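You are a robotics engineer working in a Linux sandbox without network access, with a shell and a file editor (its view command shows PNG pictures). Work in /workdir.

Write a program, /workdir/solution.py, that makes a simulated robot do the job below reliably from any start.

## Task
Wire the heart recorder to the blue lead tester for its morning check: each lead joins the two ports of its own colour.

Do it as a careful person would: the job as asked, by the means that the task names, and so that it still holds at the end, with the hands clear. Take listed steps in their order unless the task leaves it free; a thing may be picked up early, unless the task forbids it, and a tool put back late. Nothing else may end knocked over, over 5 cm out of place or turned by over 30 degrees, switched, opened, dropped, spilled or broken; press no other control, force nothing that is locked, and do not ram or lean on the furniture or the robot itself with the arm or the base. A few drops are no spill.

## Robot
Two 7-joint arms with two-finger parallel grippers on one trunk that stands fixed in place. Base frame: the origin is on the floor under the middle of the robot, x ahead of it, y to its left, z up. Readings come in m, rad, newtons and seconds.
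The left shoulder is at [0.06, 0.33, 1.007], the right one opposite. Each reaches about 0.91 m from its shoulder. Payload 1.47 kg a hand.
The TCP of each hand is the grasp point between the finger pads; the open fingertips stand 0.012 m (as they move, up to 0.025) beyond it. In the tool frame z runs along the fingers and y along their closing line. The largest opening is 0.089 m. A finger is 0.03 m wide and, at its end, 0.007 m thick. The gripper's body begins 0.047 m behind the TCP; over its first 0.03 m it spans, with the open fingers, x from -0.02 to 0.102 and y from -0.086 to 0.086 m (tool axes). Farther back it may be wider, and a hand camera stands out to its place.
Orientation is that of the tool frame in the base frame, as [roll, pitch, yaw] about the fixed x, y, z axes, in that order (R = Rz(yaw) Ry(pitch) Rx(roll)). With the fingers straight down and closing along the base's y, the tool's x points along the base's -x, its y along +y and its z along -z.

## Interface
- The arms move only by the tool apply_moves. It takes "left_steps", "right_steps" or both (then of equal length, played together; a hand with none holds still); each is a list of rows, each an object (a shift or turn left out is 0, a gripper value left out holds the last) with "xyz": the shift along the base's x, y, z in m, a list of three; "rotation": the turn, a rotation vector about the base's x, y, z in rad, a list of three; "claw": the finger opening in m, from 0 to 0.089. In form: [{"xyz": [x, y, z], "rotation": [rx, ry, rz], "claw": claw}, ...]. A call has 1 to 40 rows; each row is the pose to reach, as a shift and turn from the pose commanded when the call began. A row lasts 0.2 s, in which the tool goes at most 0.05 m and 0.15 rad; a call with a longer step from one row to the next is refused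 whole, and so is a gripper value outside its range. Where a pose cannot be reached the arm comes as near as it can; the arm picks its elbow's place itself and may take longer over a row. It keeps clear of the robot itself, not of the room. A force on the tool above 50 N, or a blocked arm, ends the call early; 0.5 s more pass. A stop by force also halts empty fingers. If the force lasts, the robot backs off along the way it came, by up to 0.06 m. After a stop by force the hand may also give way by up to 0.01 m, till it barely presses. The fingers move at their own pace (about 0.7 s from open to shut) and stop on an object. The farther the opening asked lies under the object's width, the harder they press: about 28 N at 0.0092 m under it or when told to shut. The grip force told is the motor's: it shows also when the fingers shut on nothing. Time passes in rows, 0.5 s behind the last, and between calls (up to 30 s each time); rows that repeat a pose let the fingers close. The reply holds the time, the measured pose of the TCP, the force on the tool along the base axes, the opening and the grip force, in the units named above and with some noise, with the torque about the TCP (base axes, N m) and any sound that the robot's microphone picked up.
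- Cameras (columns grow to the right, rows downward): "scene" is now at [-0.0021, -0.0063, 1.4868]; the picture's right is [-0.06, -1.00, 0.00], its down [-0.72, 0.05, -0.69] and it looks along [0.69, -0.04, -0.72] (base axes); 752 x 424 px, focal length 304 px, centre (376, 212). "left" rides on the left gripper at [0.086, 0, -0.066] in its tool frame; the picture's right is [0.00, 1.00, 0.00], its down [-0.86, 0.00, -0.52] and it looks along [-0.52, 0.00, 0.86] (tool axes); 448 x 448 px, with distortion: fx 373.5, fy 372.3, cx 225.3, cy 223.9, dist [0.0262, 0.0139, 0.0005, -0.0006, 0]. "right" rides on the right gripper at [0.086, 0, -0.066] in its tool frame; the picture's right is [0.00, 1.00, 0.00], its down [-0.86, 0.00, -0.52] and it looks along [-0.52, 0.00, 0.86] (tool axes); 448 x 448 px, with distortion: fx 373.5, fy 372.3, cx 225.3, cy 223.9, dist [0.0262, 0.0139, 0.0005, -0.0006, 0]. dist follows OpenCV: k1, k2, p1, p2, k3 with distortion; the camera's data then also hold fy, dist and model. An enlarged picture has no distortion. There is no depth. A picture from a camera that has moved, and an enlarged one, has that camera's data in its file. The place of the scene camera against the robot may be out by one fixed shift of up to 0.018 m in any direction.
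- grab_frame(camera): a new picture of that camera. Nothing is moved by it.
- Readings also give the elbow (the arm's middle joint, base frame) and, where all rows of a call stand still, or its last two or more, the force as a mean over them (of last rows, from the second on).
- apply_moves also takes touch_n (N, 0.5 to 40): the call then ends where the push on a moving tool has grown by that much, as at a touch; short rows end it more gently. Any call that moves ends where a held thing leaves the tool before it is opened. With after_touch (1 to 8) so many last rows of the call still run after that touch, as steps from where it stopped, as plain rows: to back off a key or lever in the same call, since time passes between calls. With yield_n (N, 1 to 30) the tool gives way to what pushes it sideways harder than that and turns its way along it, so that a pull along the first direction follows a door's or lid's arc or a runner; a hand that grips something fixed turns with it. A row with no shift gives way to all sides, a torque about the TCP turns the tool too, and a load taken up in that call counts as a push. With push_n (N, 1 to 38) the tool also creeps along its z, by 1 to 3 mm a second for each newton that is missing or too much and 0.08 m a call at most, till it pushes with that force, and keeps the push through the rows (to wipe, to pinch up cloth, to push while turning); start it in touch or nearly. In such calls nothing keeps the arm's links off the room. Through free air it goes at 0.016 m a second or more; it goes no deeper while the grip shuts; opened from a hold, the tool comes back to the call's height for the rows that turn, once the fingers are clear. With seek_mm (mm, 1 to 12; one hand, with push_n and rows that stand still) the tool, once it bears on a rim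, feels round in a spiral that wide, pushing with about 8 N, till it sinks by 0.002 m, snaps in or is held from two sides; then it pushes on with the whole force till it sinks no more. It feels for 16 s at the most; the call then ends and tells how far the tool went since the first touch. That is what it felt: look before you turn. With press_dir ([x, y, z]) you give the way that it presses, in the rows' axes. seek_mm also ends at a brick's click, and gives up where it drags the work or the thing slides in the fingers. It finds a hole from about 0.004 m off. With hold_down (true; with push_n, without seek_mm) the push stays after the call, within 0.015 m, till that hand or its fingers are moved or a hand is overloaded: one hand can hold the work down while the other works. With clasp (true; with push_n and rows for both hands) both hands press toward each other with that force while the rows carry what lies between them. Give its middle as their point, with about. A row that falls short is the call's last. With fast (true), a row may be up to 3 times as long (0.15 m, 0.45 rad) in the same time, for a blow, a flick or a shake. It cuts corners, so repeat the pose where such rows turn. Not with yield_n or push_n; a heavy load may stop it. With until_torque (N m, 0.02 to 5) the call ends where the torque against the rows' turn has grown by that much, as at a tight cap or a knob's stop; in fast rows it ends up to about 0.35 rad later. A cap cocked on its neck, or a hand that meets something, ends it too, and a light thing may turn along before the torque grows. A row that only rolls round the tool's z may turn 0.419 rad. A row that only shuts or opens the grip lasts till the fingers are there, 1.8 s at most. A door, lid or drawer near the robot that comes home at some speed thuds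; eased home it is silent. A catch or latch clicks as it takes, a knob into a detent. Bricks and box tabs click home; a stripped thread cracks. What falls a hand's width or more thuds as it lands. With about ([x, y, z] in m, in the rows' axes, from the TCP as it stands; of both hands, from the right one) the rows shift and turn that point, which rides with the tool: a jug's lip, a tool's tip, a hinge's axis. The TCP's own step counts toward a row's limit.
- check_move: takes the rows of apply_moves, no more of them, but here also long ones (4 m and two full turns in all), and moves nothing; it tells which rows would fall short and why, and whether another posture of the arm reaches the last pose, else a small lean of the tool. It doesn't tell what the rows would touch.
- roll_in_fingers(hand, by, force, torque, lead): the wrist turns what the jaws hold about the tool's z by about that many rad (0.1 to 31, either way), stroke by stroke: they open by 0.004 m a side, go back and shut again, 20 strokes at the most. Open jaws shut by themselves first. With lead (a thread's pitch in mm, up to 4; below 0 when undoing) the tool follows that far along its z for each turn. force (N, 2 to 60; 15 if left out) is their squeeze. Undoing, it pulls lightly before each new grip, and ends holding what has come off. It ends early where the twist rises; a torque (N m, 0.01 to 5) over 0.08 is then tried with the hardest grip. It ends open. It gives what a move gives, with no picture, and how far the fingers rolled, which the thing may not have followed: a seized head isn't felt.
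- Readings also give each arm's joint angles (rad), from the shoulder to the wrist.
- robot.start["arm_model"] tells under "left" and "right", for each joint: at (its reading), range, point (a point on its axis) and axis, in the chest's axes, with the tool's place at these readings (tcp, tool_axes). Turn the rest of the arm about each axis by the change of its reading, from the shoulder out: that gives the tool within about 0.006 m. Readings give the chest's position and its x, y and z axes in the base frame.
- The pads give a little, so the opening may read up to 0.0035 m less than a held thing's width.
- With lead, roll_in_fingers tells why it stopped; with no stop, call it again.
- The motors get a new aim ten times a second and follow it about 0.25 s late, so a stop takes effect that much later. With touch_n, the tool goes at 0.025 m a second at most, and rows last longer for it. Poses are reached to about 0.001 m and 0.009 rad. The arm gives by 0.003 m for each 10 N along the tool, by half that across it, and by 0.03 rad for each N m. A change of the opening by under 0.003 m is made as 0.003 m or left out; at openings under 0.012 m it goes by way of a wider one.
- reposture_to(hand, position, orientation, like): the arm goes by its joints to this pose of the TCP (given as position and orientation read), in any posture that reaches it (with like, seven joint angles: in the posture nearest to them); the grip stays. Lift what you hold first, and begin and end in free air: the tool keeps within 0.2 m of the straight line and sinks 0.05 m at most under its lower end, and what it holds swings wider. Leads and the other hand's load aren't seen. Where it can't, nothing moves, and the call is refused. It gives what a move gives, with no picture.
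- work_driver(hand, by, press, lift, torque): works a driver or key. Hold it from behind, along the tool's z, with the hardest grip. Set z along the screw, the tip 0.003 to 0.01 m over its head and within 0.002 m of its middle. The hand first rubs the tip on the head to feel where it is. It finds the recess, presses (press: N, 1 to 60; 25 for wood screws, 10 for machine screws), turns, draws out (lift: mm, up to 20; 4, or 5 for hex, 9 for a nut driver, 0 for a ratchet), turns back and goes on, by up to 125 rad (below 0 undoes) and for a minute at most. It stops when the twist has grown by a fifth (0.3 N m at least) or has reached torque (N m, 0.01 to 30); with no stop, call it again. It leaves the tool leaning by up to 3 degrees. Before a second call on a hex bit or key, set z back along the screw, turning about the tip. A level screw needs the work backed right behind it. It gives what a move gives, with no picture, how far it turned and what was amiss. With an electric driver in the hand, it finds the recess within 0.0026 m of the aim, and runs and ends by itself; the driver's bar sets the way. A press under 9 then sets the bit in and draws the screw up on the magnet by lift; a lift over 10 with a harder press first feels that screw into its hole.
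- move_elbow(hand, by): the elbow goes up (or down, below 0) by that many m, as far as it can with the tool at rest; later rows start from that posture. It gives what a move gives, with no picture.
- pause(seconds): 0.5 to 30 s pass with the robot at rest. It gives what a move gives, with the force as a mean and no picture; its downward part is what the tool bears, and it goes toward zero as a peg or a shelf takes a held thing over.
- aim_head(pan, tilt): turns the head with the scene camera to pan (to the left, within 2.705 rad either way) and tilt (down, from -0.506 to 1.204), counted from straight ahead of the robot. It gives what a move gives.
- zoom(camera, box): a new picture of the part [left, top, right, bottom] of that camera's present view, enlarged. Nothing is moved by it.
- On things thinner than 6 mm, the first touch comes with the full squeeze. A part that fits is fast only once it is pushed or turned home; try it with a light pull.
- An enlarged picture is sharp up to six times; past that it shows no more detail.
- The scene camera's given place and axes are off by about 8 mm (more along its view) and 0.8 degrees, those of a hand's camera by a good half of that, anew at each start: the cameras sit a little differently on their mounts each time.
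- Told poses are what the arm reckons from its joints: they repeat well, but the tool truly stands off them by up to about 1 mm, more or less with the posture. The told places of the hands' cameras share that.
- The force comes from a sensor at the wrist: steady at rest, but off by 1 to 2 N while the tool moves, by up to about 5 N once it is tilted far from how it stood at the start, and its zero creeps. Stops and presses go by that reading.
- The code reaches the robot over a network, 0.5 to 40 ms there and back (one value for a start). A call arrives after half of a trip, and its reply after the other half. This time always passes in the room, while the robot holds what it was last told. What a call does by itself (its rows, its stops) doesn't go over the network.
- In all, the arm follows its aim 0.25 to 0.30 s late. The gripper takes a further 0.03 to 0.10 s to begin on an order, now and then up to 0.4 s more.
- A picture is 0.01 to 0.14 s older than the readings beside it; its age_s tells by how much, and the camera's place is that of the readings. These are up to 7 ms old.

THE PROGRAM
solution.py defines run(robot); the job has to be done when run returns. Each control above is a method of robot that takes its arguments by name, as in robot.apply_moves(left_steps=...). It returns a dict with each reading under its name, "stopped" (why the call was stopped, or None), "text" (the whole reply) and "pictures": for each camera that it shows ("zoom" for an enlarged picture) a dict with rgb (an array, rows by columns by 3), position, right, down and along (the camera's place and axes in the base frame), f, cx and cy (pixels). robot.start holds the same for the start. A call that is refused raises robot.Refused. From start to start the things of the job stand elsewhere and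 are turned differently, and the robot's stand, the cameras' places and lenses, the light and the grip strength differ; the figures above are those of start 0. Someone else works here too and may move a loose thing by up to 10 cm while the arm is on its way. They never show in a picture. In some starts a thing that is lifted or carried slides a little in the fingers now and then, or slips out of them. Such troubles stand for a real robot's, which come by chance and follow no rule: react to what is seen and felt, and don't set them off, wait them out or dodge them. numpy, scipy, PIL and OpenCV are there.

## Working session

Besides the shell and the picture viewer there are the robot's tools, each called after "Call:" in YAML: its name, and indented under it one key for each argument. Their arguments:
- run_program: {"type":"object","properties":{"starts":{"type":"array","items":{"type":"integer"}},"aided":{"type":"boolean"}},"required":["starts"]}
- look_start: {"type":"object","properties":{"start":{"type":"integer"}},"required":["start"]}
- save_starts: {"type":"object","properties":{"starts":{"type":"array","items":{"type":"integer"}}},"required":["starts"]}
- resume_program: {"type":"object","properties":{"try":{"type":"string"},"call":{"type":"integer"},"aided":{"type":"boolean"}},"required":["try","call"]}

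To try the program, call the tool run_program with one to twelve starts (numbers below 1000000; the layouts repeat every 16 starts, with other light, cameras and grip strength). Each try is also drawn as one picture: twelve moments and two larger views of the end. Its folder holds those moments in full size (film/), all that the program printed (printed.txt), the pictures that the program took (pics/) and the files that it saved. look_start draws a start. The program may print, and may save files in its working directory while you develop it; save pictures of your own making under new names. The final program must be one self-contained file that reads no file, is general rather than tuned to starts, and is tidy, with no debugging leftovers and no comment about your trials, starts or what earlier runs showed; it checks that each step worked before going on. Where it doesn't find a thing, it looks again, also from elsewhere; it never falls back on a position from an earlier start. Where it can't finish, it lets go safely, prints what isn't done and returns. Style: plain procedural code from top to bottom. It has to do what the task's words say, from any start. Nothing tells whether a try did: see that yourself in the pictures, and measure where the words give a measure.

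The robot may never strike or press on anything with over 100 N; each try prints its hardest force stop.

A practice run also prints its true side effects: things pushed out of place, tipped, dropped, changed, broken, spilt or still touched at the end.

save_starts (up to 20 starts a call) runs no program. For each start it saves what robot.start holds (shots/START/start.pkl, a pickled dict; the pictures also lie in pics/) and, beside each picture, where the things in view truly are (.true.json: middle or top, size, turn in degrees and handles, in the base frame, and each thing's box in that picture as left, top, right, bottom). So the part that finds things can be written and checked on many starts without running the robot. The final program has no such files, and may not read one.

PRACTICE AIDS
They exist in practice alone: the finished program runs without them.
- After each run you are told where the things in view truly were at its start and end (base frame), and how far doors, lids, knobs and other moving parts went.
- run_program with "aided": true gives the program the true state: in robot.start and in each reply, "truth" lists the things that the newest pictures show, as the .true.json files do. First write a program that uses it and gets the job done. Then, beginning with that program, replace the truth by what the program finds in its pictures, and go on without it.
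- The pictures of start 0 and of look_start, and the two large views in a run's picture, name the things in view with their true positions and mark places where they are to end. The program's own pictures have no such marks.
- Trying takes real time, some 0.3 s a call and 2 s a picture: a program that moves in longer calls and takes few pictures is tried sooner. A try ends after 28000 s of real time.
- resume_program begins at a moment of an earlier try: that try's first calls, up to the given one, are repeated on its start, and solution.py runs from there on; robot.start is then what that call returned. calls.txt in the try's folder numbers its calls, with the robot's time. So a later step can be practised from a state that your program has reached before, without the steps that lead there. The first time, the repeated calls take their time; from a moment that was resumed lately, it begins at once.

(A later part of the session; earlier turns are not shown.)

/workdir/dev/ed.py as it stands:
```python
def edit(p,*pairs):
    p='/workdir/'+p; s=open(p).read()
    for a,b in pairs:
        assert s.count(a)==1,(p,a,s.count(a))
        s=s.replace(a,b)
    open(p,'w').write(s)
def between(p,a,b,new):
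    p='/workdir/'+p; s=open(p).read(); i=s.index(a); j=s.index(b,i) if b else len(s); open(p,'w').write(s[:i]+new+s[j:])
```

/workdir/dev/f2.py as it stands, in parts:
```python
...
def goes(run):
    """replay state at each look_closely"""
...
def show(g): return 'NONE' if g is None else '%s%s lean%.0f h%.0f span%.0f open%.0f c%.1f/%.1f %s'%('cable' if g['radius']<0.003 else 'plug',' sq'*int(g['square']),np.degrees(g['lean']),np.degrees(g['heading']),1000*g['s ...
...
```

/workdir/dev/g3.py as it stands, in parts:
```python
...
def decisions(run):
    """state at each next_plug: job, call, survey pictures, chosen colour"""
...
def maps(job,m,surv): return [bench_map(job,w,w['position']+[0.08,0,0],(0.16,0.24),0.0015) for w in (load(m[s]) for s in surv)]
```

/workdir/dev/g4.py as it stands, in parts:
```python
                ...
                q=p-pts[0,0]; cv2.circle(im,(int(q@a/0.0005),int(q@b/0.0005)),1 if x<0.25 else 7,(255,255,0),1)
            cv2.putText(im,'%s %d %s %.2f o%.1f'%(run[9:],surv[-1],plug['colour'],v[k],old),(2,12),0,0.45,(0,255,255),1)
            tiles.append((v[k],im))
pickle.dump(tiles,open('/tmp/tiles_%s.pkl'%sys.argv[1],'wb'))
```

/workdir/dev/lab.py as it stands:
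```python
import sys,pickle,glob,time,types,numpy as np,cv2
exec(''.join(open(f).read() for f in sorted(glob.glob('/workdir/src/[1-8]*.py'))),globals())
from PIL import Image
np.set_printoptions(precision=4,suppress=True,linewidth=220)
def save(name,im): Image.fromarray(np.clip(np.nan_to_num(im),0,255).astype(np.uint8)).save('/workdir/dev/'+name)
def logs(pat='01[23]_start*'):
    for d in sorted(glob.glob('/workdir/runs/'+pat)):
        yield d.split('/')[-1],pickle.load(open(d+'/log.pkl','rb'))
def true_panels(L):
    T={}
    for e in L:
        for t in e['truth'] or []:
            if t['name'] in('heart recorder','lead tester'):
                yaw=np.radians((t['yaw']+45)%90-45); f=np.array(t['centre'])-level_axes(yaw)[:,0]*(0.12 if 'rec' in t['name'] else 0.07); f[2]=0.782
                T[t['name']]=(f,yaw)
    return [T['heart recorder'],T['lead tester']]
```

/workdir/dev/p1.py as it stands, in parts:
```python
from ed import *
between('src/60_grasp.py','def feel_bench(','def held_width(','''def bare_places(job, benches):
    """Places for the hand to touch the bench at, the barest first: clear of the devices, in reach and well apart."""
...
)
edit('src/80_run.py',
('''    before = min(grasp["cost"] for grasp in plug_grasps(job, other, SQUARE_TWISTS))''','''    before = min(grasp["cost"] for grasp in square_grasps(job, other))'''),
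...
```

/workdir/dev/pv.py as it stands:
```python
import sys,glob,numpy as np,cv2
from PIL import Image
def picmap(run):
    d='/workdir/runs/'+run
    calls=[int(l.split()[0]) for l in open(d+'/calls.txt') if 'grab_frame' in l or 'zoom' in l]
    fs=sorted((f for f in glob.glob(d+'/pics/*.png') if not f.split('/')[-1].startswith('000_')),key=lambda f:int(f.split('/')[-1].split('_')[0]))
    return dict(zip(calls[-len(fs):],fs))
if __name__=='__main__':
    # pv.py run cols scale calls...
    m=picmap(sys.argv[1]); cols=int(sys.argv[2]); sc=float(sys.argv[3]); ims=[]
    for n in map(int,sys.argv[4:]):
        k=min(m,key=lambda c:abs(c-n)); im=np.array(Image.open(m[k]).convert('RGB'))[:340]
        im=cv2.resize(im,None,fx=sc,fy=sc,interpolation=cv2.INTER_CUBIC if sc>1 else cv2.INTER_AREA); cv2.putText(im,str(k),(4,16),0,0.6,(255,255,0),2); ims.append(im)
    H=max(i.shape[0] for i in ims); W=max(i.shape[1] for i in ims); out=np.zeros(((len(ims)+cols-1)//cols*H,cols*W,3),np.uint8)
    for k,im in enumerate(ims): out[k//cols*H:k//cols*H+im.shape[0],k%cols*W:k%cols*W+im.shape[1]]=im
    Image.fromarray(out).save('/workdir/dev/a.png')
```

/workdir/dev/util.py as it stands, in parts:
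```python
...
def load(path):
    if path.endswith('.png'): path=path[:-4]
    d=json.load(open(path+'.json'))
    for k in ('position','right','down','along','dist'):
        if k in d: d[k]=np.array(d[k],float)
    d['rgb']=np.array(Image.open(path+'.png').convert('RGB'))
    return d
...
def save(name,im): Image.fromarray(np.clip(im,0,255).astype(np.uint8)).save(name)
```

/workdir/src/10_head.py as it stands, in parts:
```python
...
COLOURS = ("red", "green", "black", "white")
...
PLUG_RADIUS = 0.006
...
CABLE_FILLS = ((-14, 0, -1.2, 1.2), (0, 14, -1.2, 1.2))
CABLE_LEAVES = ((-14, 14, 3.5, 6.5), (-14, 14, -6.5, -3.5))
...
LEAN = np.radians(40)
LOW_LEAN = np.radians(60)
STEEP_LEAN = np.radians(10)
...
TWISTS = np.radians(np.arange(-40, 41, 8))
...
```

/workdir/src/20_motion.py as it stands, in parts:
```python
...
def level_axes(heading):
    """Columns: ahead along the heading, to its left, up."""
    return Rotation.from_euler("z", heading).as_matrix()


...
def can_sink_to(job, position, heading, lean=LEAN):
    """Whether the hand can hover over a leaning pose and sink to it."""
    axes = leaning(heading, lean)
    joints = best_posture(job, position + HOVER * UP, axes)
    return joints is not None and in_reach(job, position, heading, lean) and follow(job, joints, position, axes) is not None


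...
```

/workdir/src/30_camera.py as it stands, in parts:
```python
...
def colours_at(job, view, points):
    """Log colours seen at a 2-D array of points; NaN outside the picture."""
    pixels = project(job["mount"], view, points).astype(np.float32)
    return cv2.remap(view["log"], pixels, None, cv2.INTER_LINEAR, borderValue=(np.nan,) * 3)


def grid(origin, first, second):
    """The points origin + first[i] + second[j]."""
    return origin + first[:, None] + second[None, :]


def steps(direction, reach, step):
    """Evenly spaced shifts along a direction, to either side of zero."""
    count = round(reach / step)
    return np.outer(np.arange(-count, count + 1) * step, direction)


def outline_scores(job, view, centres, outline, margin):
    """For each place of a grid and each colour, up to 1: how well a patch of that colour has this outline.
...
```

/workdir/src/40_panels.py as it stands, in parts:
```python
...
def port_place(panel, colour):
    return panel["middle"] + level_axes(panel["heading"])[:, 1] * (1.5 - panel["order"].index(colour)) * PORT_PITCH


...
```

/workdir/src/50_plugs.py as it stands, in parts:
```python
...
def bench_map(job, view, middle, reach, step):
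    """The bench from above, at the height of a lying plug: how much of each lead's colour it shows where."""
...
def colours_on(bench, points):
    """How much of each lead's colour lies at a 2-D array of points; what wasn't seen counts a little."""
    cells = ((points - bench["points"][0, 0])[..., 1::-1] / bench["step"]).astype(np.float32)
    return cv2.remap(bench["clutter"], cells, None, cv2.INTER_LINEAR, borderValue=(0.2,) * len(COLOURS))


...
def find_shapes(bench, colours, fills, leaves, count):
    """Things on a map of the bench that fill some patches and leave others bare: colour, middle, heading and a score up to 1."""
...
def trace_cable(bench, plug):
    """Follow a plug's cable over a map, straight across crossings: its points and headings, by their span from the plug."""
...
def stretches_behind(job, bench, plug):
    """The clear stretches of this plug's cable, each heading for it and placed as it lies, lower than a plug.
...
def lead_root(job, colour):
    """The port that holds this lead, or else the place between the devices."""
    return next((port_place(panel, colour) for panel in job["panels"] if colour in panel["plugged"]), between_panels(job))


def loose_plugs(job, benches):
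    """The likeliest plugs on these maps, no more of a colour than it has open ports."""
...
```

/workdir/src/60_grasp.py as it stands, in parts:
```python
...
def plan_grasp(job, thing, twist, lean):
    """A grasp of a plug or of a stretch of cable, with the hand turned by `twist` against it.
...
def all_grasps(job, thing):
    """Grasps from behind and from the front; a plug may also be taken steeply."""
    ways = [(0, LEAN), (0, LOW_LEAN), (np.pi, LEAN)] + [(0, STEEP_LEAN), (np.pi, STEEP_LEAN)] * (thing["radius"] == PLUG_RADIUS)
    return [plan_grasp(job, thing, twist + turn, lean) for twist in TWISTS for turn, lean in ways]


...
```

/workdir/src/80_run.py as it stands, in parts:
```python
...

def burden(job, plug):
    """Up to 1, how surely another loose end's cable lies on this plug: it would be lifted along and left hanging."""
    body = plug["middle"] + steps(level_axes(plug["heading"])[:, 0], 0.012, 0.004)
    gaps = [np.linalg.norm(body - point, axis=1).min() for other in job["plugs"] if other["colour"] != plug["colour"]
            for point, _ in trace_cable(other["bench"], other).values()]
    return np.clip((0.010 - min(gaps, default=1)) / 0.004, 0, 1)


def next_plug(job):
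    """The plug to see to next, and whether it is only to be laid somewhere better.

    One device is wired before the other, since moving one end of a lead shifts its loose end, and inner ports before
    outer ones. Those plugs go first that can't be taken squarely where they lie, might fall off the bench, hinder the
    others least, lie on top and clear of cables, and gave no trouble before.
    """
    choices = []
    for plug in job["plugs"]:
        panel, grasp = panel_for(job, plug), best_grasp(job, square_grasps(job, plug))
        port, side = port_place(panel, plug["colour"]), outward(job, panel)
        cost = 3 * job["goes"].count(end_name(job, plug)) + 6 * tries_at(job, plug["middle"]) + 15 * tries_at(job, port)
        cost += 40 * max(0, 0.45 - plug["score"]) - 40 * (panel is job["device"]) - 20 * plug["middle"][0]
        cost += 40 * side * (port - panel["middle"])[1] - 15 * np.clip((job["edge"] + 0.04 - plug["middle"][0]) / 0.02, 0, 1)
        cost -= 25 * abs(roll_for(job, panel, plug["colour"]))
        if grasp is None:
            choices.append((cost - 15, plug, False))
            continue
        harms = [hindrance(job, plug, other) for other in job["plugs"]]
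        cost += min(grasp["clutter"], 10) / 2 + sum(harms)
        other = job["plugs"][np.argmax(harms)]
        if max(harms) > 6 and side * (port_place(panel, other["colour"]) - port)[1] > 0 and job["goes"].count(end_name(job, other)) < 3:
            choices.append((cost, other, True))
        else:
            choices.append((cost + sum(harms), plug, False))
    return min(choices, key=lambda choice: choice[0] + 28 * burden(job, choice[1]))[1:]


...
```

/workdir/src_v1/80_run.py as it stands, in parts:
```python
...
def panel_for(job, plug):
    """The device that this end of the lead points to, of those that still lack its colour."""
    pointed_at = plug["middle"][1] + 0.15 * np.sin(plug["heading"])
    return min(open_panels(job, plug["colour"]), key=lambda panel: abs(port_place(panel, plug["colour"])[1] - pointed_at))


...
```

View /workdir/dev/a.png

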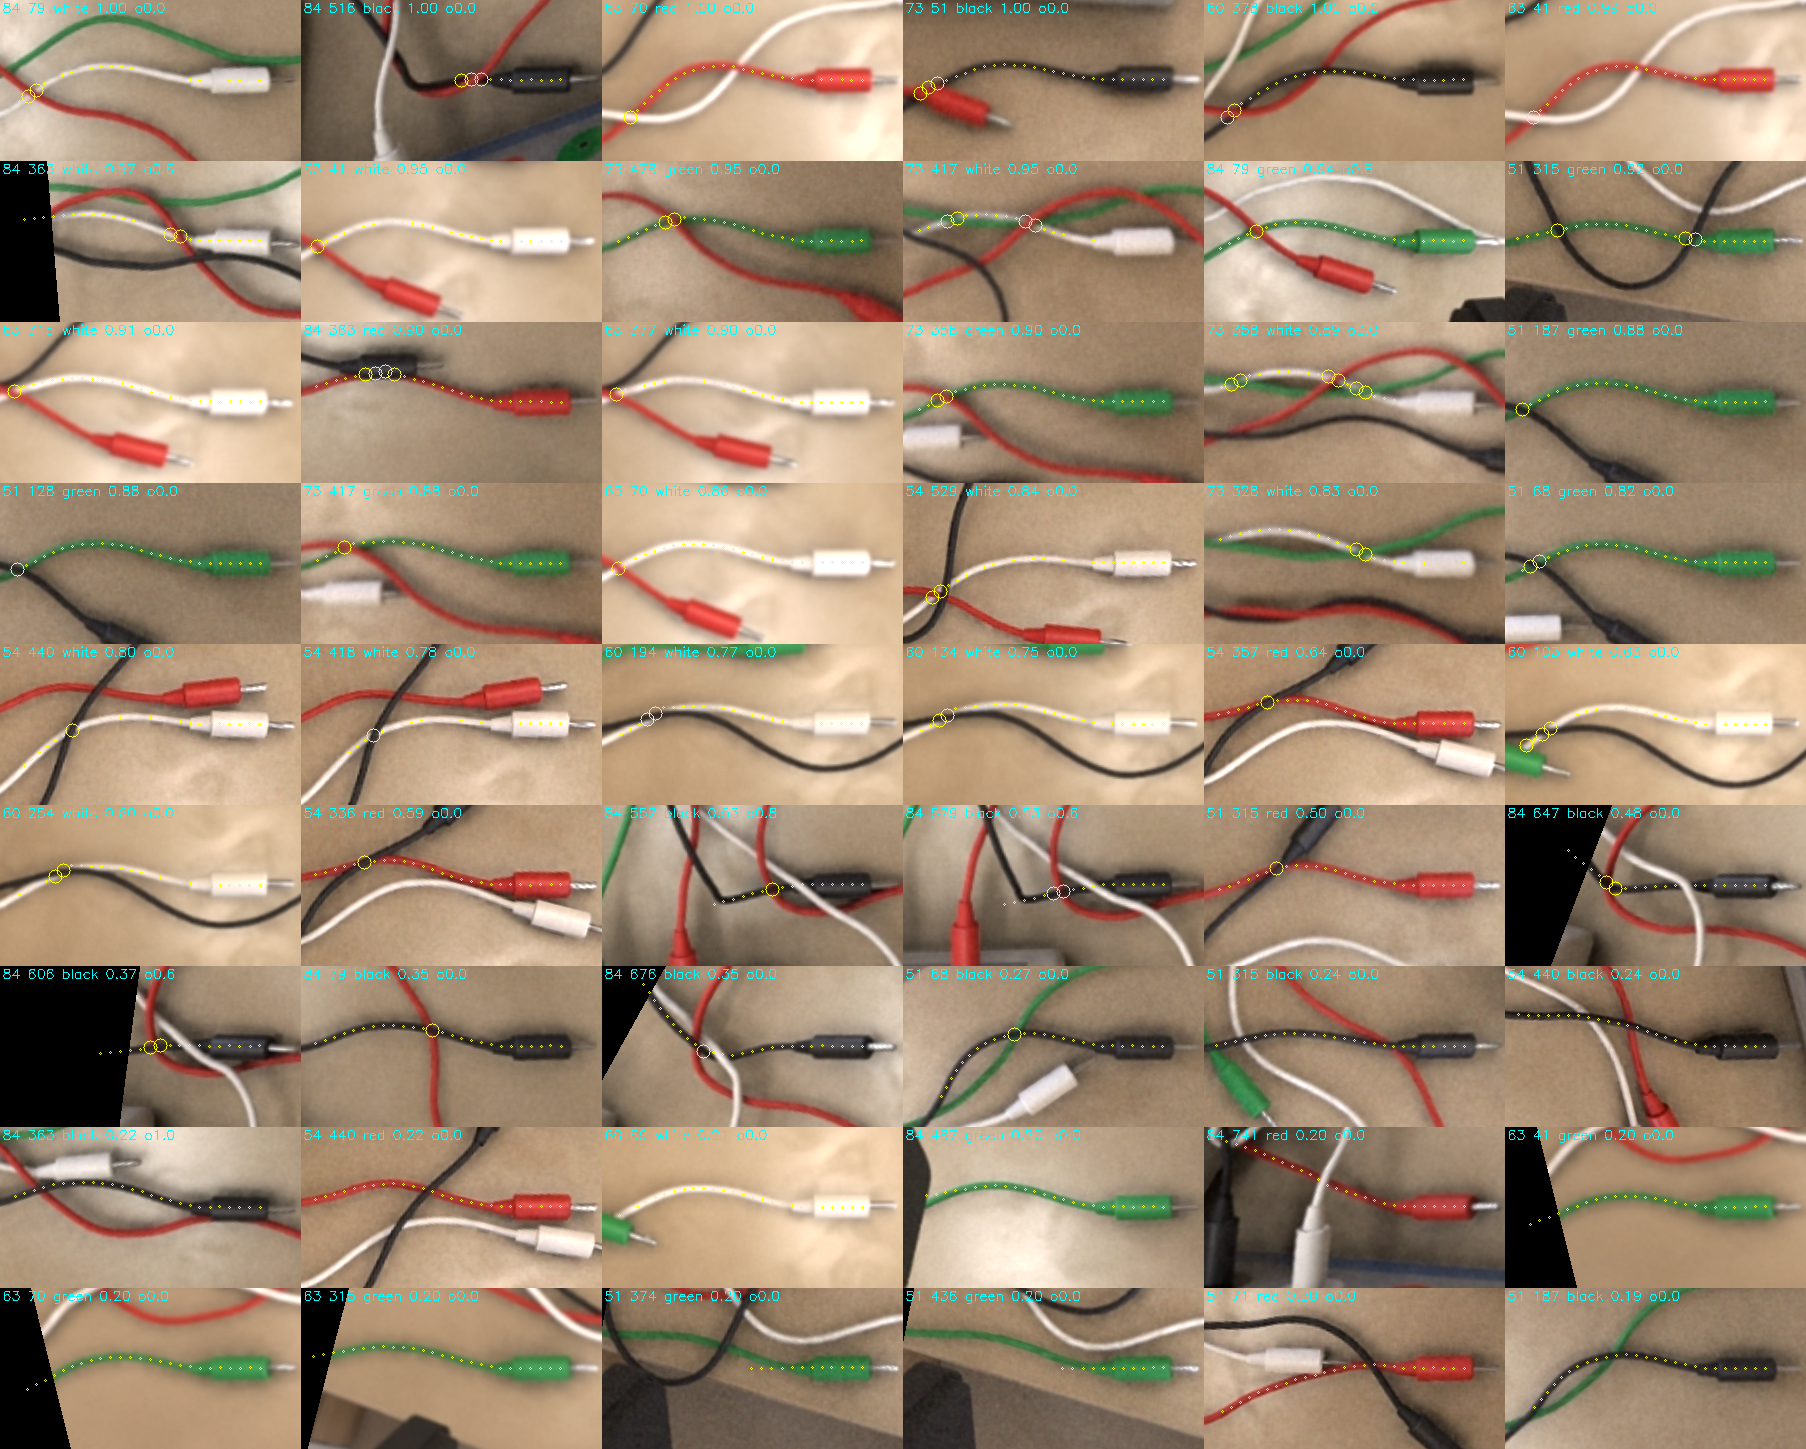

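```bash
cd /workdir/dev; python3 - <<'E'
import pickle,glob,numpy as np,cv2
from PIL import Image
T=sum((pickle.load(open(f,'rb')) for f in glob.glob('/tmp/tiles_*.pkl')),[]); T.sort(key=lambda t:-t[0]); T=[cv2.resize(T[k][1],None,fx=2,fy=2,interpolation=cv2.INTER_CUBIC) for k in (28,31,34,35,37,38,39,40,41,42,43,52)]
H,W=T[0].shape[:2]; out=np.zeros((4*H,3*W,3),np.uint8)
for k,t in enumerate(T): out[k//3*H:k//3*H+H,k%3*W:k%3*W+W]=t
Image.fromarray(out).save('/workdir/dev/a.png')
E
```

```text
(no output)
```

View /workdir/dev/a.png

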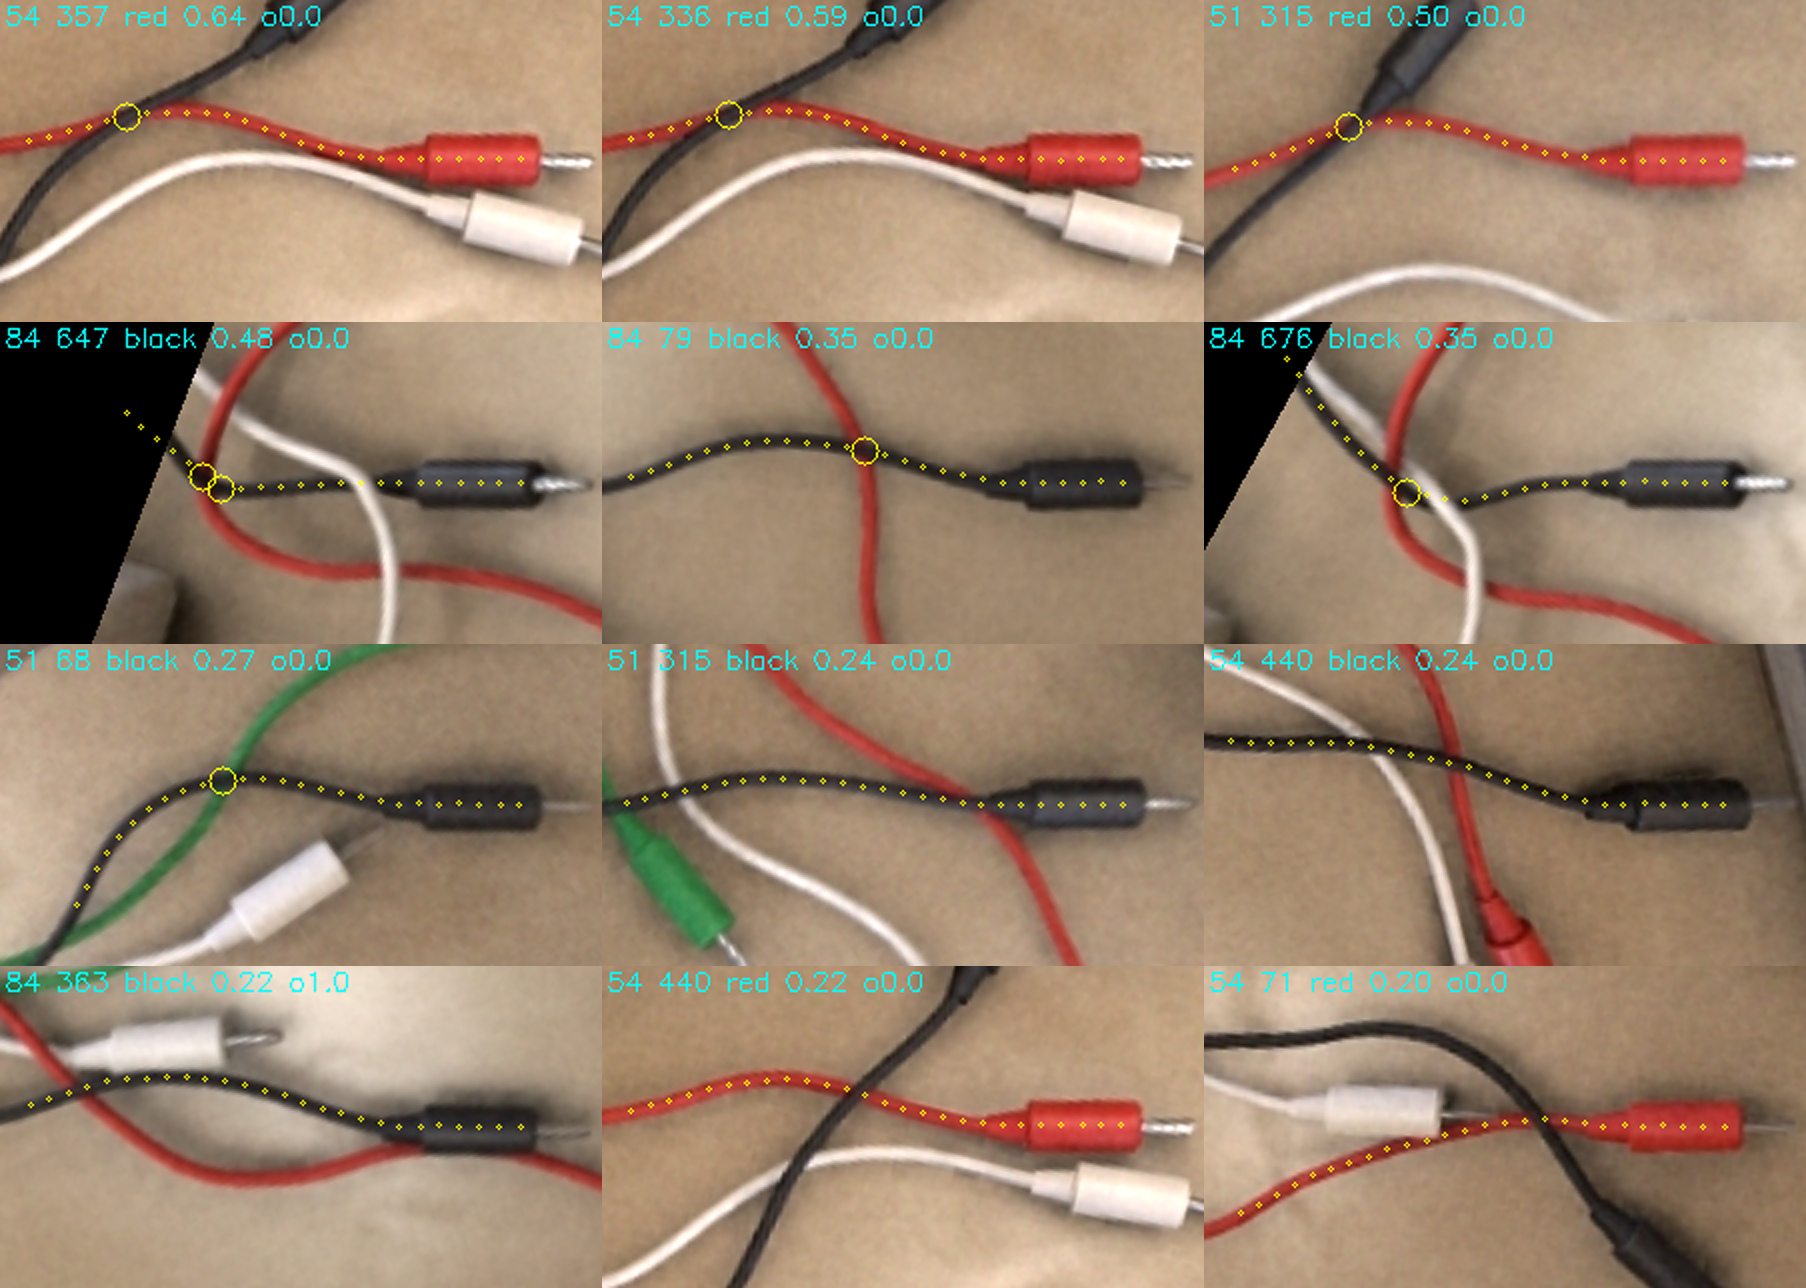

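```bash
cd /workdir/dev; python3 - <<'E'
from ed import *
between('src/80_run.py','def burden(','def next_plug(','''def burden(plug):
    """Up to 1, how surely another cable lies across this plug or close behind it, and would ride along to the port.

    Black counts more, since the colours beside it bleed into it.
    """
    body = {span: (plug["middle"] - span * level_axes(plug["heading"])[:, 0], plug["heading"]) for span in np.arange(-2, 5) * 0.005}
    loads = []
    for span, (point, heading) in {**body, **trace_cable(plug["bench"], plug)}.items():
        along, beside, _ = level_axes(heading).T
        shares = colours_on(plug["bench"], grid(point, steps(along, 0.002, 0.001), steps(beside, 0.001, 0.001))).min(1)
        others = np.delete((shares - shares.min(1, keepdims=True)) * [1, 1, 3, 1], COLOURS.index(plug["colour"]), axis=1)
        loads.append(np.clip((others.max() - 0.45) / 0.15, 0, 1) * np.clip((0.13 - span) / 0.07, 0, 1))
    return max(loads)


''')
edit('src/80_run.py',('28 * burden(job, choice[1])','28 * burden(choice[1])'))
E
cat > g5.py <<'E'
from g3 import *
tiles=[]
for run in sys.argv[1:]:
    for job,surv,m,col,mid in decisions(run):
        if col is None or (run.endswith('60') and surv[0]>640) or (run.endswith('84') and surv[0]>740): continue
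        B=maps(job,m,surv); job['plugs']=loose_plugs(job,B)
        p,aside=next_plug(job); same=np.linalg.norm(p['middle']-mid)<0.01
        print(run[9:],surv[-1],'old',col,'| new',p['colour']+'-'+panel_for(job,p)['name'][0],'ASIDE'*aside,'' if same else 'CHANGED',' '.join('%s%s:%.1f'%(q['colour'][0],panel_for(job,q)['name'][0].upper(),burden(q)) for q in job['plugs'] if burden(q)>0),flush=True)
        for plug in job['plugs']:
            view=plug['bench']['view']; a,b,_=level_axes(plug['heading']).T
            pts=grid(plug['middle']-0.045*a,steps(b,0.04,0.0005),steps(a,0.075,0.0005))
            im=np.clip(np.nan_to_num(np.exp(colours_at(job,view,pts))-6)*1.3,0,255).astype(np.uint8).copy()
            cv2.putText(im,'%s %d %s %.2f'%(run[9:],surv[-1],plug['colour'],burden(plug)),(2,12),0,0.45,(0,255,255),1)
            tiles.append((burden(plug),im,(run,plug['colour'],tuple((plug['middle'][:2]*100).round()))))
pickle.dump(tiles,open('/tmp/tiles_%s.pkl'%sys.argv[1],'wb'))
E
(python3 g5.py 038_start84 038_start63 038_start73 > o1.txt 2>&1 &  python3 g5.py 038_start60 038_start51 038_start54 > o2.txt 2>&1; wait); cat o1.txt o2.txt
python3 - <<'E'
import pickle,glob,numpy as np
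from PIL import Image
T=sum((pickle.load(open(f,'rb')) for f in glob.glob('/tmp/tiles_*.pkl')),[]); T=list({t[2]:t for t in T}.values()); T.sort(key=lambda t:-t[0]); T=[t[1] for t in T[:42]]
H,W=T[0].shape[:2]; out=np.zeros((7*H,6*W,3),np.uint8)
for k,t in enumerate(T): out[k//6*H:k//6*H+H,k%6*W:k%6*W+W]=t
Image.fromarray(out).save('/workdir/dev/a.png')
E
```

```text
84 40 old red | new red-r   
84 79 old red | new red-t  CHANGED wT:0.4 gR:0.5
84 140 old black | new green-r  CHANGED wT:1.0 gR:0.1
84 203 old green | new white-r  CHANGED rT:0.6 wT:1.0 gR:1.0
84 235 old green | new white-r  CHANGED gR:1.0 wT:1.0
84 296 old white | new white-r   wT:1.0 rT:0.8
84 363 old white | new black-t  CHANGED rT:0.8 wT:1.0
84 442 old red | new red-t   
84 487 old red | new red-t   
84 516 old black | new black-t   bT:1.0
84 552 old black | new black-t   bT:1.0
84 579 old black | new black-t   rT:0.2 bT:1.0
84 606 old black | new black-t   rT:0.2 bT:1.0
84 647 old black | new black-t   rT:0.4 bT:1.0
84 676 old black | new black-t   bT:1.0 rT:0.0
84 741 old red | new red-t   
63 41 old black | new black-t   rR:0.2 wR:0.2
63 70 old black | new black-t   rR:0.2 wR:0.2
63 129 old white | new white-t   rR:0.1 wR:0.2
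63 190 old red | new red-t   wR:0.2 rR:0.1
63 245 old green | new green-t   rR:0.1 wR:0.2
63 315 old green | new green-r   rR:0.1 wR:0.2
63 377 old red | new red-r   rR:0.1 wR:0.2
63 439 old black | new black-r   
63 498 old white | new white-r   wR:0.6
73 51 old black | new black-t  CHANGED bR:0.3
73 83 old red | new black-t  CHANGED 
73 143 old green | new green-r   
73 204 old black | new black-r   wT:1.0
73 264 old white | new white-r   wT:1.0
73 328 old red | new red-t   wT:1.0
73 358 old black | new black-t   gT:0.4 wT:1.0
73 417 old white | new red-t  CHANGED wT:1.0 gT:0.4
73 478 old red | new red-t   gT:0.6
73 534 old green | new green-t   gT:0.2
60 44 old black | new black-r   wR:0.1
60 69 old black | new black-r   wR:0.1
60 103 old green | new black-t  CHANGED wR:0.4
60 134 old red | new black-t  CHANGED wR:0.4
60 194 old green | new green-r   gR:0.2 bT:0.5 wR:0.5
60 254 old white | new black-r  CHANGED bT:0.0 wR:0.6
60 316 old black | new black-r   
60 378 old black | new black-t   bT:0.3 rT:0.1
60 435 old red | new white-t  CHANGED 
60 495 old green | new white-t  CHANGED 
60 628 old white | new green-t  CHANGED 
51 40 old black | new black-t   
51 68 old white | new black-t  CHANGED gT:0.4
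51 128 old red | new black-t  CHANGED rT:0.3 gT:0.2
51 187 old black | new black-t   gT:0.2
51 258 old green | new green-t   rR:0.1 bR:0.1 gR:1.0
51 315 old red | new red-r   rR:0.6 gR:1.0
51 374 old black | new white-r  CHANGED bR:1.0
51 436 old green | new green-r   
51 465 old green | new green-r   
51 540 old white | new white-r   
54 42 old black | new black-t   
54 71 old black | new black-t   rT:1.0
54 128 old green | new green-t   wT:0.8 rR:0.1
54 187 old red | new white-t  CHANGED rR:0.7 rT:0.8 wT:1.0
54 247 old white | new white-t   wT:0.7 rR:0.6
54 275 old white | new white-t   wT:0.0 rR:0.6
54 336 old red | new green-r  CHANGED rR:0.6
54 357 old green | new green-r   rR:0.6
54 418 old red | new red-r   wR:0.6
54 440 old black | new black-r   rR:1.0 wR:0.6
54 498 old red | new red-r   rR:0.7 wR:0.4
54 529 old red | new red-r   wR:0.4
54 590 old white | new white-r   wR:0.4
```

View /workdir/dev/a.png

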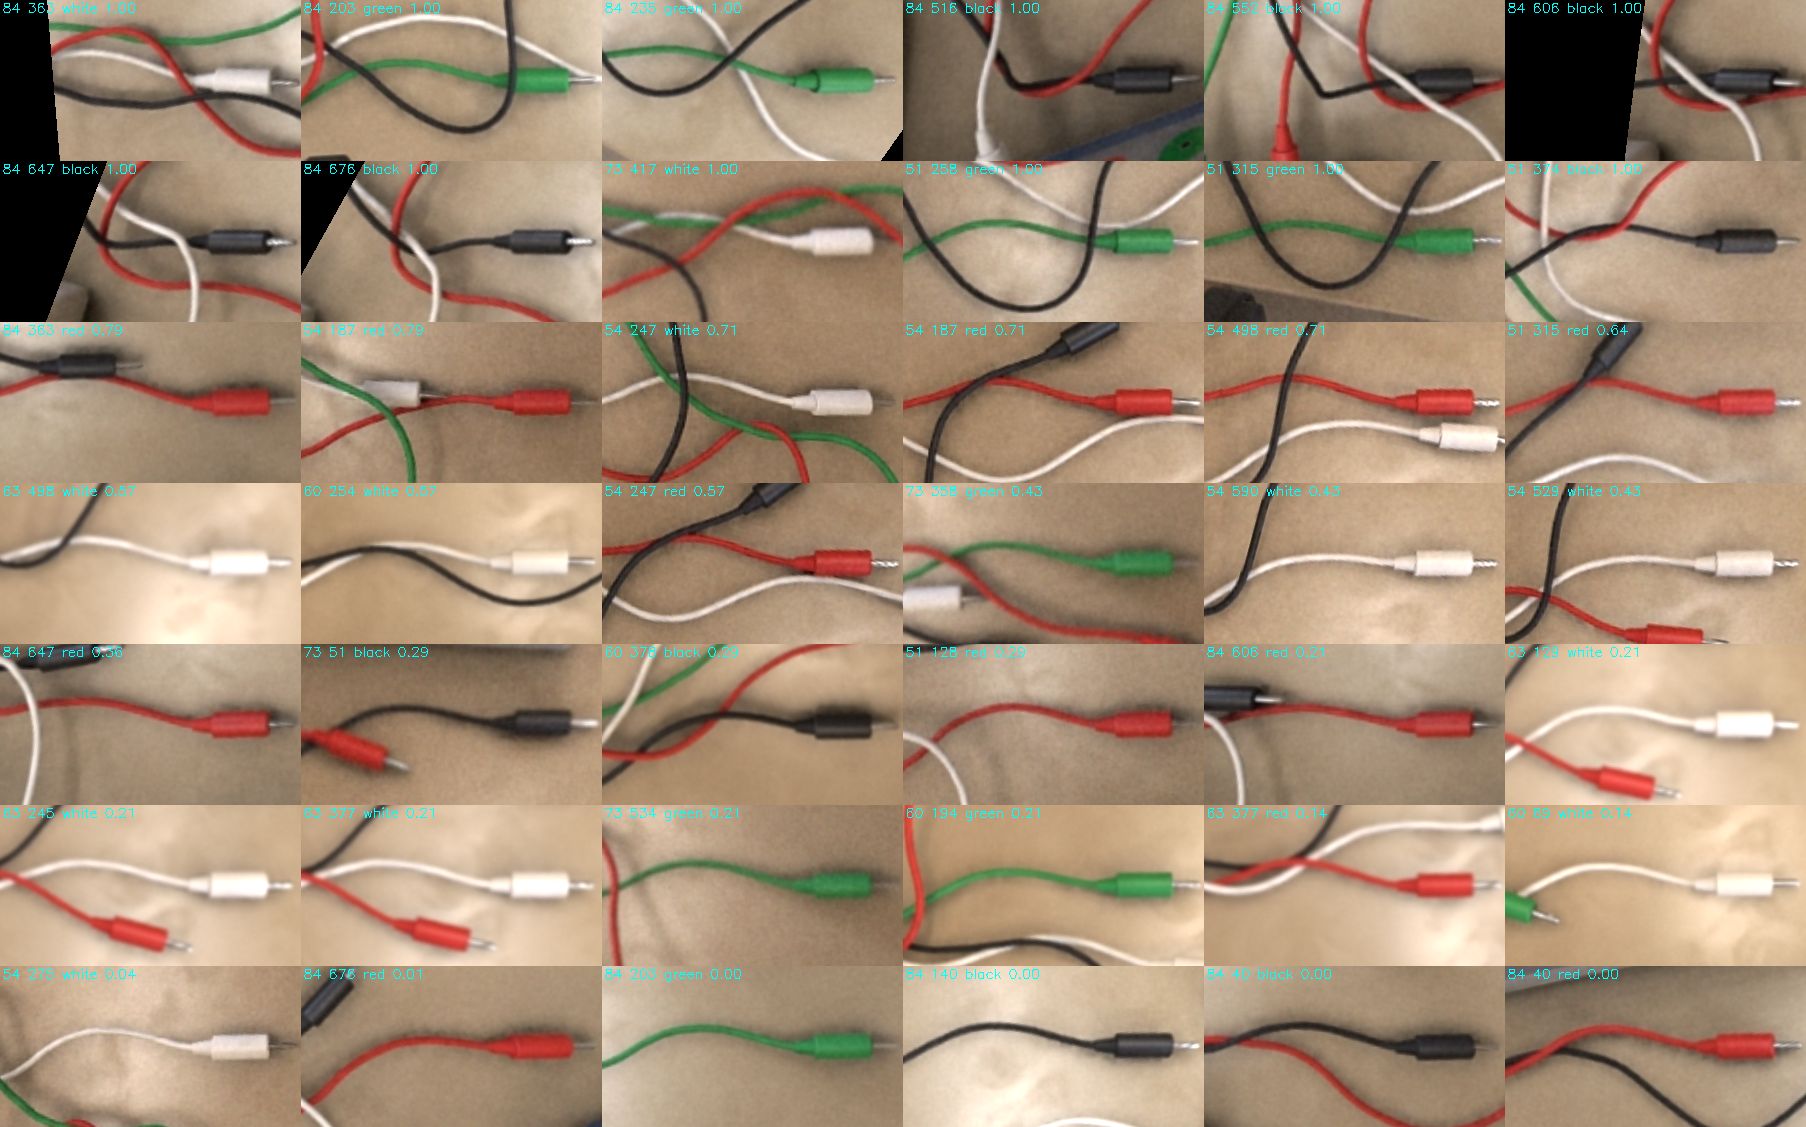

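```bash
cd /workdir/dev; python3 - <<'E'
from ed import *
edit('src/60_grasp.py',('''    ways = [(0, LEAN), (0, LOW_LEAN), (np.pi, LEAN)] + [(0, STEEP_LEAN), (np.pi, STEEP_LEAN)] * (thing["radius"] == PLUG_RADIUS)
    return [plan_grasp(job, thing, twist + turn, lean) for twist in TWISTS for turn, lean in ways]
''','''    leans = [LEAN, LOW_LEAN] + [STEEP_LEAN] * (thing["radius"] == PLUG_RADIUS)
    return [plan_grasp(job, thing, twist + turn, lean) for twist in TWISTS for turn in (0, np.pi) for lean in leans]
'''))
E
cat > g6.py <<'E'
from f2 import *
run=sys.argv[1]
for job,k,m,surv,plug in goes(run):
    if k not in map(int,sys.argv[2:]): continue
    plug['bench']=bench_map(job,load(m[k]),plug['middle'],(0.09,0.09),0.001)
    B=[bench_map(job,w,w['position']+[0.08,0,0],(0.16,0.24),0.0015) for w in (load(m[s]) for s in surv)]
    job['plugs']=loose_plugs(job,B); root=lead_root(job,plug['colour'])
    print(k,plug['middle'],'root',root,[(p['name'],p['middle'],p['heading'],list(p['plugged'])) for p in job['panels']],job['edge'])
    for g in sorted(all_grasps(job,plug),key=lambda g:g['cost'])[:4]: print('  ',show(g),can_sink_to(job,g['position'],g['heading'],g['lean']))
    for b in B:
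        print(' map',[(s['middle'][:2].round(3).tolist(),round(s['score'],2),round(np.linalg.norm(s['middle']-root),3)) for s in find_shapes(b,[plug['colour']],CABLE_FILLS,CABLE_LEAVES,20)])
        for s in stretches_behind(job,b,plug):
            g=min(all_grasps(job,s),key=lambda g:g['cost']); print('    ',s['middle'][:2].round(3),show(g),can_sink_to(job,g['position'],g['heading'],g['lean']))
E
python3 g6.py 038_start84 744 851; python3 pv.py 038_start84 2 2 736 846
```

```text
744 [ 0.7233 -0.208   0.7462] root [ 0.6828 -0.0571  0.7822] [('recorder', array([0.6822, 0.0059, 0.7822]), 0.0099, ['red', 'black', 'green', 'white']), ('tester', array([ 0.7556, -0.2029,  0.7822]), -0.4331, ['white', 'black'])] 0.5024571928709043
   plug sq lean40 h-120 span0 open19 c0.0/103.6  False
   plug sq lean40 h-112 span0 open22 c0.0/104.3  False
   plug sq lean40 h-128 span0 open22 c0.0/104.3  False
   plug sq lean40 h-104 span0 open26 c0.0/105.0  False
 map [([0.745, -0.14], np.float32(0.49), np.float64(0.109)), ([0.67, -0.112], np.float32(0.49), np.float64(0.067)), ([0.622, -0.073], np.float32(0.99), np.float64(0.073)), ([0.608, -0.089], np.float32(0.97), np.float64(0.089)), ([0.649, -0.126], np.float32(0.98), np.float64(0.085)), ([0.62, -0.135], np.float32(0.87), np.float64(0.106)), ([0.736, -0.102], np.float32(0.4), np.float64(0.078)), ([0.594, -0.104], np.float32(0.74), np.float64(0.107)), ([0.69, -0.104], np.float32(0.25), np.float64(0.059)), ([0.636, -0.058], np.float32(0.27), np.float64(0.059)), ([0.735, -0.189], np.float32(0.17), np.float64(0.146)), ([0.598, -0.132], np.float32(0.6), np.float64(0.118)), ([0.714, -0.1], np.float32(0.21), np.float64(0.065))]
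     [ 0.747 -0.14 ] cable lean40 h-100 span75 open11 c0.0/120.8  False
 map [([0.667, -0.104], np.float32(0.49), np.float64(0.061)), ([0.746, -0.122], np.float32(0.48), np.float64(0.098)), ([0.616, -0.137], np.float32(0.95), np.float64(0.11)), ([0.651, -0.12], np.float32(0.96), np.float64(0.079)), ([0.738, -0.175], np.float32(0.44), np.float64(0.135)), ([0.635, -0.132], np.float32(0.83), np.float64(0.096)), ([0.592, -0.104], np.float32(0.45), np.float64(0.109)), ([0.592, -0.126], np.float32(0.7), np.float64(0.12)), ([0.733, -0.195], np.float32(0.33), np.float64(0.151))]
     [ 0.749 -0.12 ] cable lean40 h-98 span95 open11 c0.0/123.8  False
 map [([0.662, -0.126], np.float32(0.99), np.float64(0.081)), ([0.62, -0.09], np.float32(0.98), np.float64(0.08)), ([0.601, -0.103], np.float32(0.93), np.float64(0.1)), ([0.615, -0.133], np.float32(0.36), np.float64(0.108)), ([0.638, -0.132], np.float32(0.33), np.float64(0.095)), ([0.685, -0.122], np.float32(0.22), np.float64(0.074)), ([0.636, -0.077], np.float32(0.21), np.float64(0.062)), ([0.595, -0.127], np.float32(0.22), np.float64(0.118)), ([0.744, -0.15], np.float32(0.17), np.float64(0.117))]
851 [ 0.7239 -0.2082  0.7462] root [ 0.6828 -0.0571  0.7822] [('recorder', array([0.6822, 0.0059, 0.7822]), 0.0099, ['red', 'black', 'green', 'white']), ('tester', array([ 0.7584, -0.2021,  0.7822]), -0.456, ['white', 'black', 'green'])] 0.5024571928709043
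   plug sq lean40 h-121 span0 open19 c0.0/103.6  False
   plug sq lean40 h-129 span0 open22 c0.0/104.3  False
   plug sq lean40 h-113 span0 open22 c0.0/104.3  False
   plug sq lean40 h-137 span0 open26 c0.0/105.0  False
 map [([0.669, -0.101], np.float32(0.49), np.float64(0.058)), ([0.74, -0.172], np.float32(0.49), np.float64(0.133)), ([0.653, -0.118], np.float32(0.97), np.float64(0.077)), ([0.746, -0.124], np.float32(0.48), np.float64(0.099)), ([0.617, -0.137], np.float32(0.98), np.float64(0.109)), ([0.636, -0.131], np.float32(0.91), np.float64(0.095)), ([0.592, -0.103], np.float32(0.42), np.float64(0.108)), ([0.592, -0.126], np.float32(0.72), np.float64(0.12)), ([0.735, -0.192], np.float32(0.4), np.float64(0.149)), ([0.743, -0.148], np.float32(0.23), np.float64(0.115))]
     [ 0.742 -0.17 ] cable lean40 h-100 span45 open11 c0.0/116.3  False
     [ 0.748 -0.122] cable lean40 h-98 span90 open11 c0.0/123.1  False
 map [([0.745, -0.14], np.float32(0.49), np.float64(0.11)), ([0.659, -0.119], np.float32(0.99), np.float64(0.075)), ([0.617, -0.078], np.float32(0.99), np.float64(0.078)), ([0.679, -0.108], np.float32(0.48), np.float64(0.062)), ([0.628, -0.134], np.float32(0.98), np.float64(0.101)), ([0.631, -0.063], np.float32(0.48), np.float64(0.063)), ([0.601, -0.095], np.float32(0.9), np.float64(0.097)), ([0.736, -0.102], np.float32(0.42), np.float64(0.078)), ([0.606, -0.134], np.float32(0.86), np.float64(0.115)), ([0.736, -0.187], np.float32(0.25), np.float64(0.145)), ([0.59, -0.12], np.float32(0.71), np.float64(0.118)), ([0.714, -0.099], np.float32(0.26), np.float64(0.064))]
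     [ 0.747 -0.14 ] cable lean40 h-99 span75 open11 c0.0/120.8  False
     [ 0.68  -0.108] cable lean40 h24 span175 open11 c0.8/136.6  True
 map [([0.658, -0.127], np.float32(0.49), np.float64(0.083)), ([0.623, -0.087], np.float32(0.99), np.float64(0.076)), ([0.605, -0.101], np.float32(0.96), np.float64(0.097)), ([0.614, -0.133], np.float32(0.41), np.float64(0.109)), ([0.678, -0.123], np.float32(0.79), np.float64(0.075)), ([0.637, -0.132], np.float32(0.36), np.float64(0.095)), ([0.594, -0.127], np.float32(0.21), np.float64(0.119)), ([0.699, -0.123], np.float32(0.35), np.float64(0.076))]
```

View /workdir/dev/a.png

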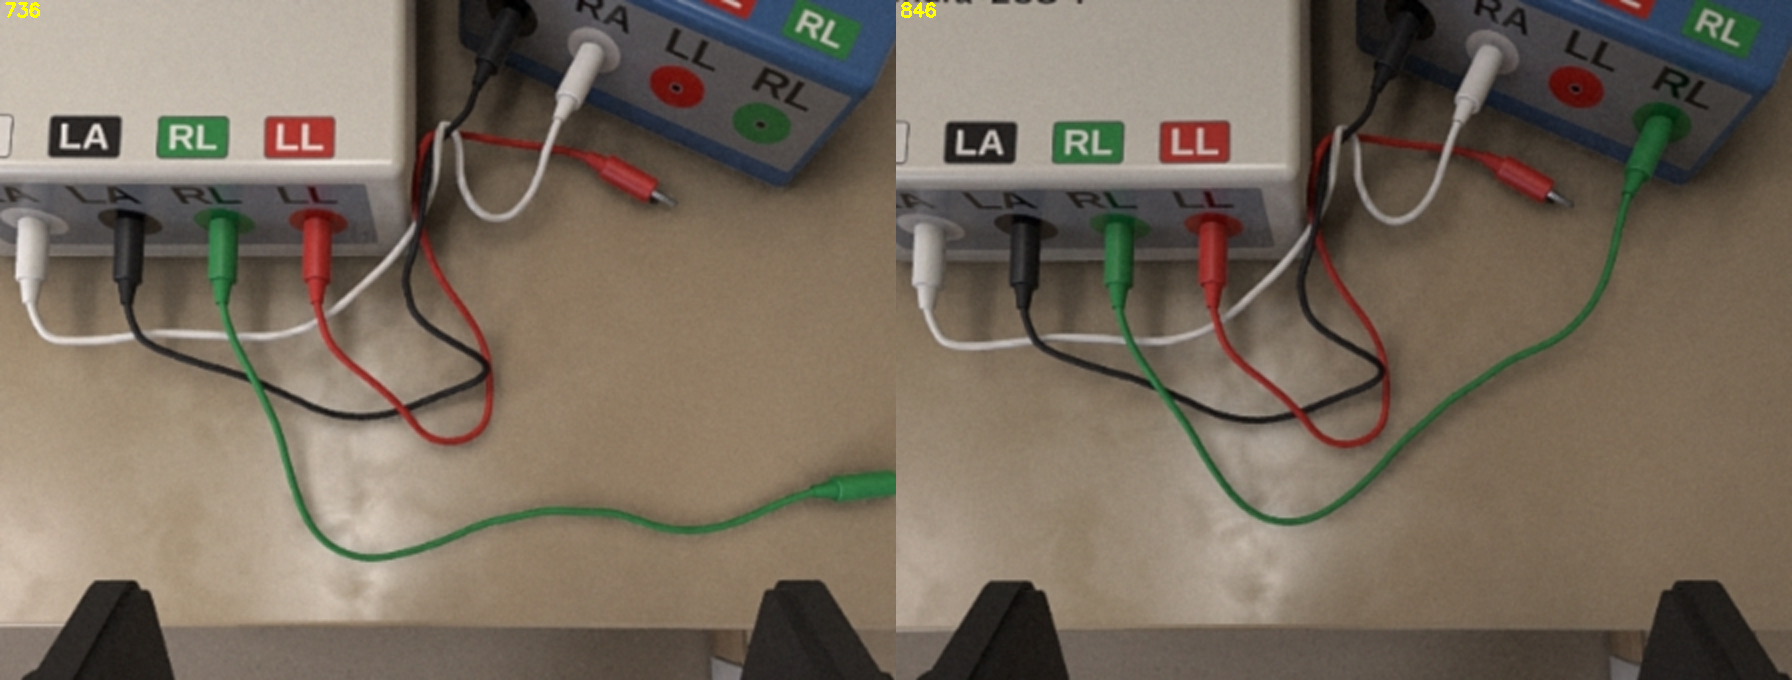

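```bash
cd /workdir/dev; cat > g7.py <<'E'
from g3 import *
def score(job,views,panel,colour):
    ahead, left, _ = level_axes(panel["heading"]).T
    outline = [(side * PLUG_RADIUS * left - back * ahead, side * left) for side in (-1, 1) for back in (0.012, 0.017, 0.022, 0.027)]
    centres = grid(port_place(panel, colour), steps(ahead, 0.004, 0.002), steps(left, 0.006, 0.001))
    return max((outline_scores(job, view, centres, outline, 0.002)[..., COLOURS.index(colour)].max()
                for view in views if not np.isnan(colours_at(job, view, centres)).any()), default=9)
import collections
R=collections.defaultdict(list)
for run in ['038_start%d'%k for k in (84,63,73,60,51,54)]:
    for job,surv,m,col,mid in decisions(run):
        if run.endswith('60') and 600<surv[0]<1500: continue
        V=[load(m[s]) for s in surv[:3]]
        for p in job['panels']:
            for c in COLOURS: R[c in p['plugged'],c].append((round(float(score(job,V,p,c)),2),run[9:],surv[0],p['name'][0]))
for k,v in sorted(R.items()):
    v.sort(reverse=not k[0]); print(k,len(v),'median',v[len(v)//2][0],v[:7])
E
python3 g7.py
```

```text
(False, 'black') 77 median 0.17 [(0.33, '84', 135, 't'), (0.31, '84', 359, 't'), (0.3, '54', 436, 'r'), (0.3, '54', 414, 'r'), (0.29, '84', 231, 't'), (0.28, '84', 35, 't'), (0.27, '84', 199, 't')]
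(False, 'green') 89 median 0.09 [(0.2, '84', 784, 't'), (0.2, '84', 135, 't'), (0.19, '84', 760, 't'), (0.19, '84', 231, 't'), (0.17, '84', 199, 't'), (0.17, '84', 75, 't'), (0.17, '84', 35, 't')]
(False, 'red') 103 median 0.14 [(0.25, '84', 1027, 't'), (0.25, '84', 879, 't'), (0.25, '84', 231, 't'), (0.24, '84', 1167, 't'), (0.24, '84', 359, 't'), (0.24, '84', 75, 't'), (0.23, '84', 971, 't')]
(False, 'white') 85 median 0.13 [(0.41, '54', 123, 't'), (0.35, '54', 183, 't'), (0.32, '84', 135, 't'), (0.32, '60', 491, 't'), (0.32, '54', 243, 't'), (0.29, '60', 430, 't'), (0.27, '63', 124, 't')]
(True, 'black') 119 median 0.97 [(0.28, '84', 915, 't'), (0.3, '84', 1279, 't'), (0.3, '84', 1279, 't'), (0.34, '84', 999, 't'), (0.38, '84', 1167, 't'), (0.4, '84', 1083, 't'), (0.44, '84', 1111, 't')]
(True, 'green') 107 median 0.96 [(0.9, '63', 311, 't'), (0.92, '73', 588, 't'), (0.93, '51', 369, 't'), (0.93, '63', 373, 't'), (0.93, '63', 434, 't'), (0.93, '63', 494, 't'), (0.93, '63', 564, 't')]
(True, 'red') 93 median 0.98 [(0.97, '63', 311, 't'), (0.98, '63', 241, 't'), (0.98, '63', 373, 't'), (0.98, '63', 434, 'r'), (0.98, '63', 434, 't'), (0.98, '63', 494, 'r'), (0.98, '63', 494, 't')]
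(True, 'white') 111 median 1.0 [(0.98, '51', 596, 'r'), (0.98, '60', 312, 'r'), (0.98, '60', 374, 'r'), (0.98, '60', 491, 'r'), (0.98, '60', 1673, 'r'), (0.99, '54', 654, 'r'), (0.99, '60', 430, 'r')]
```

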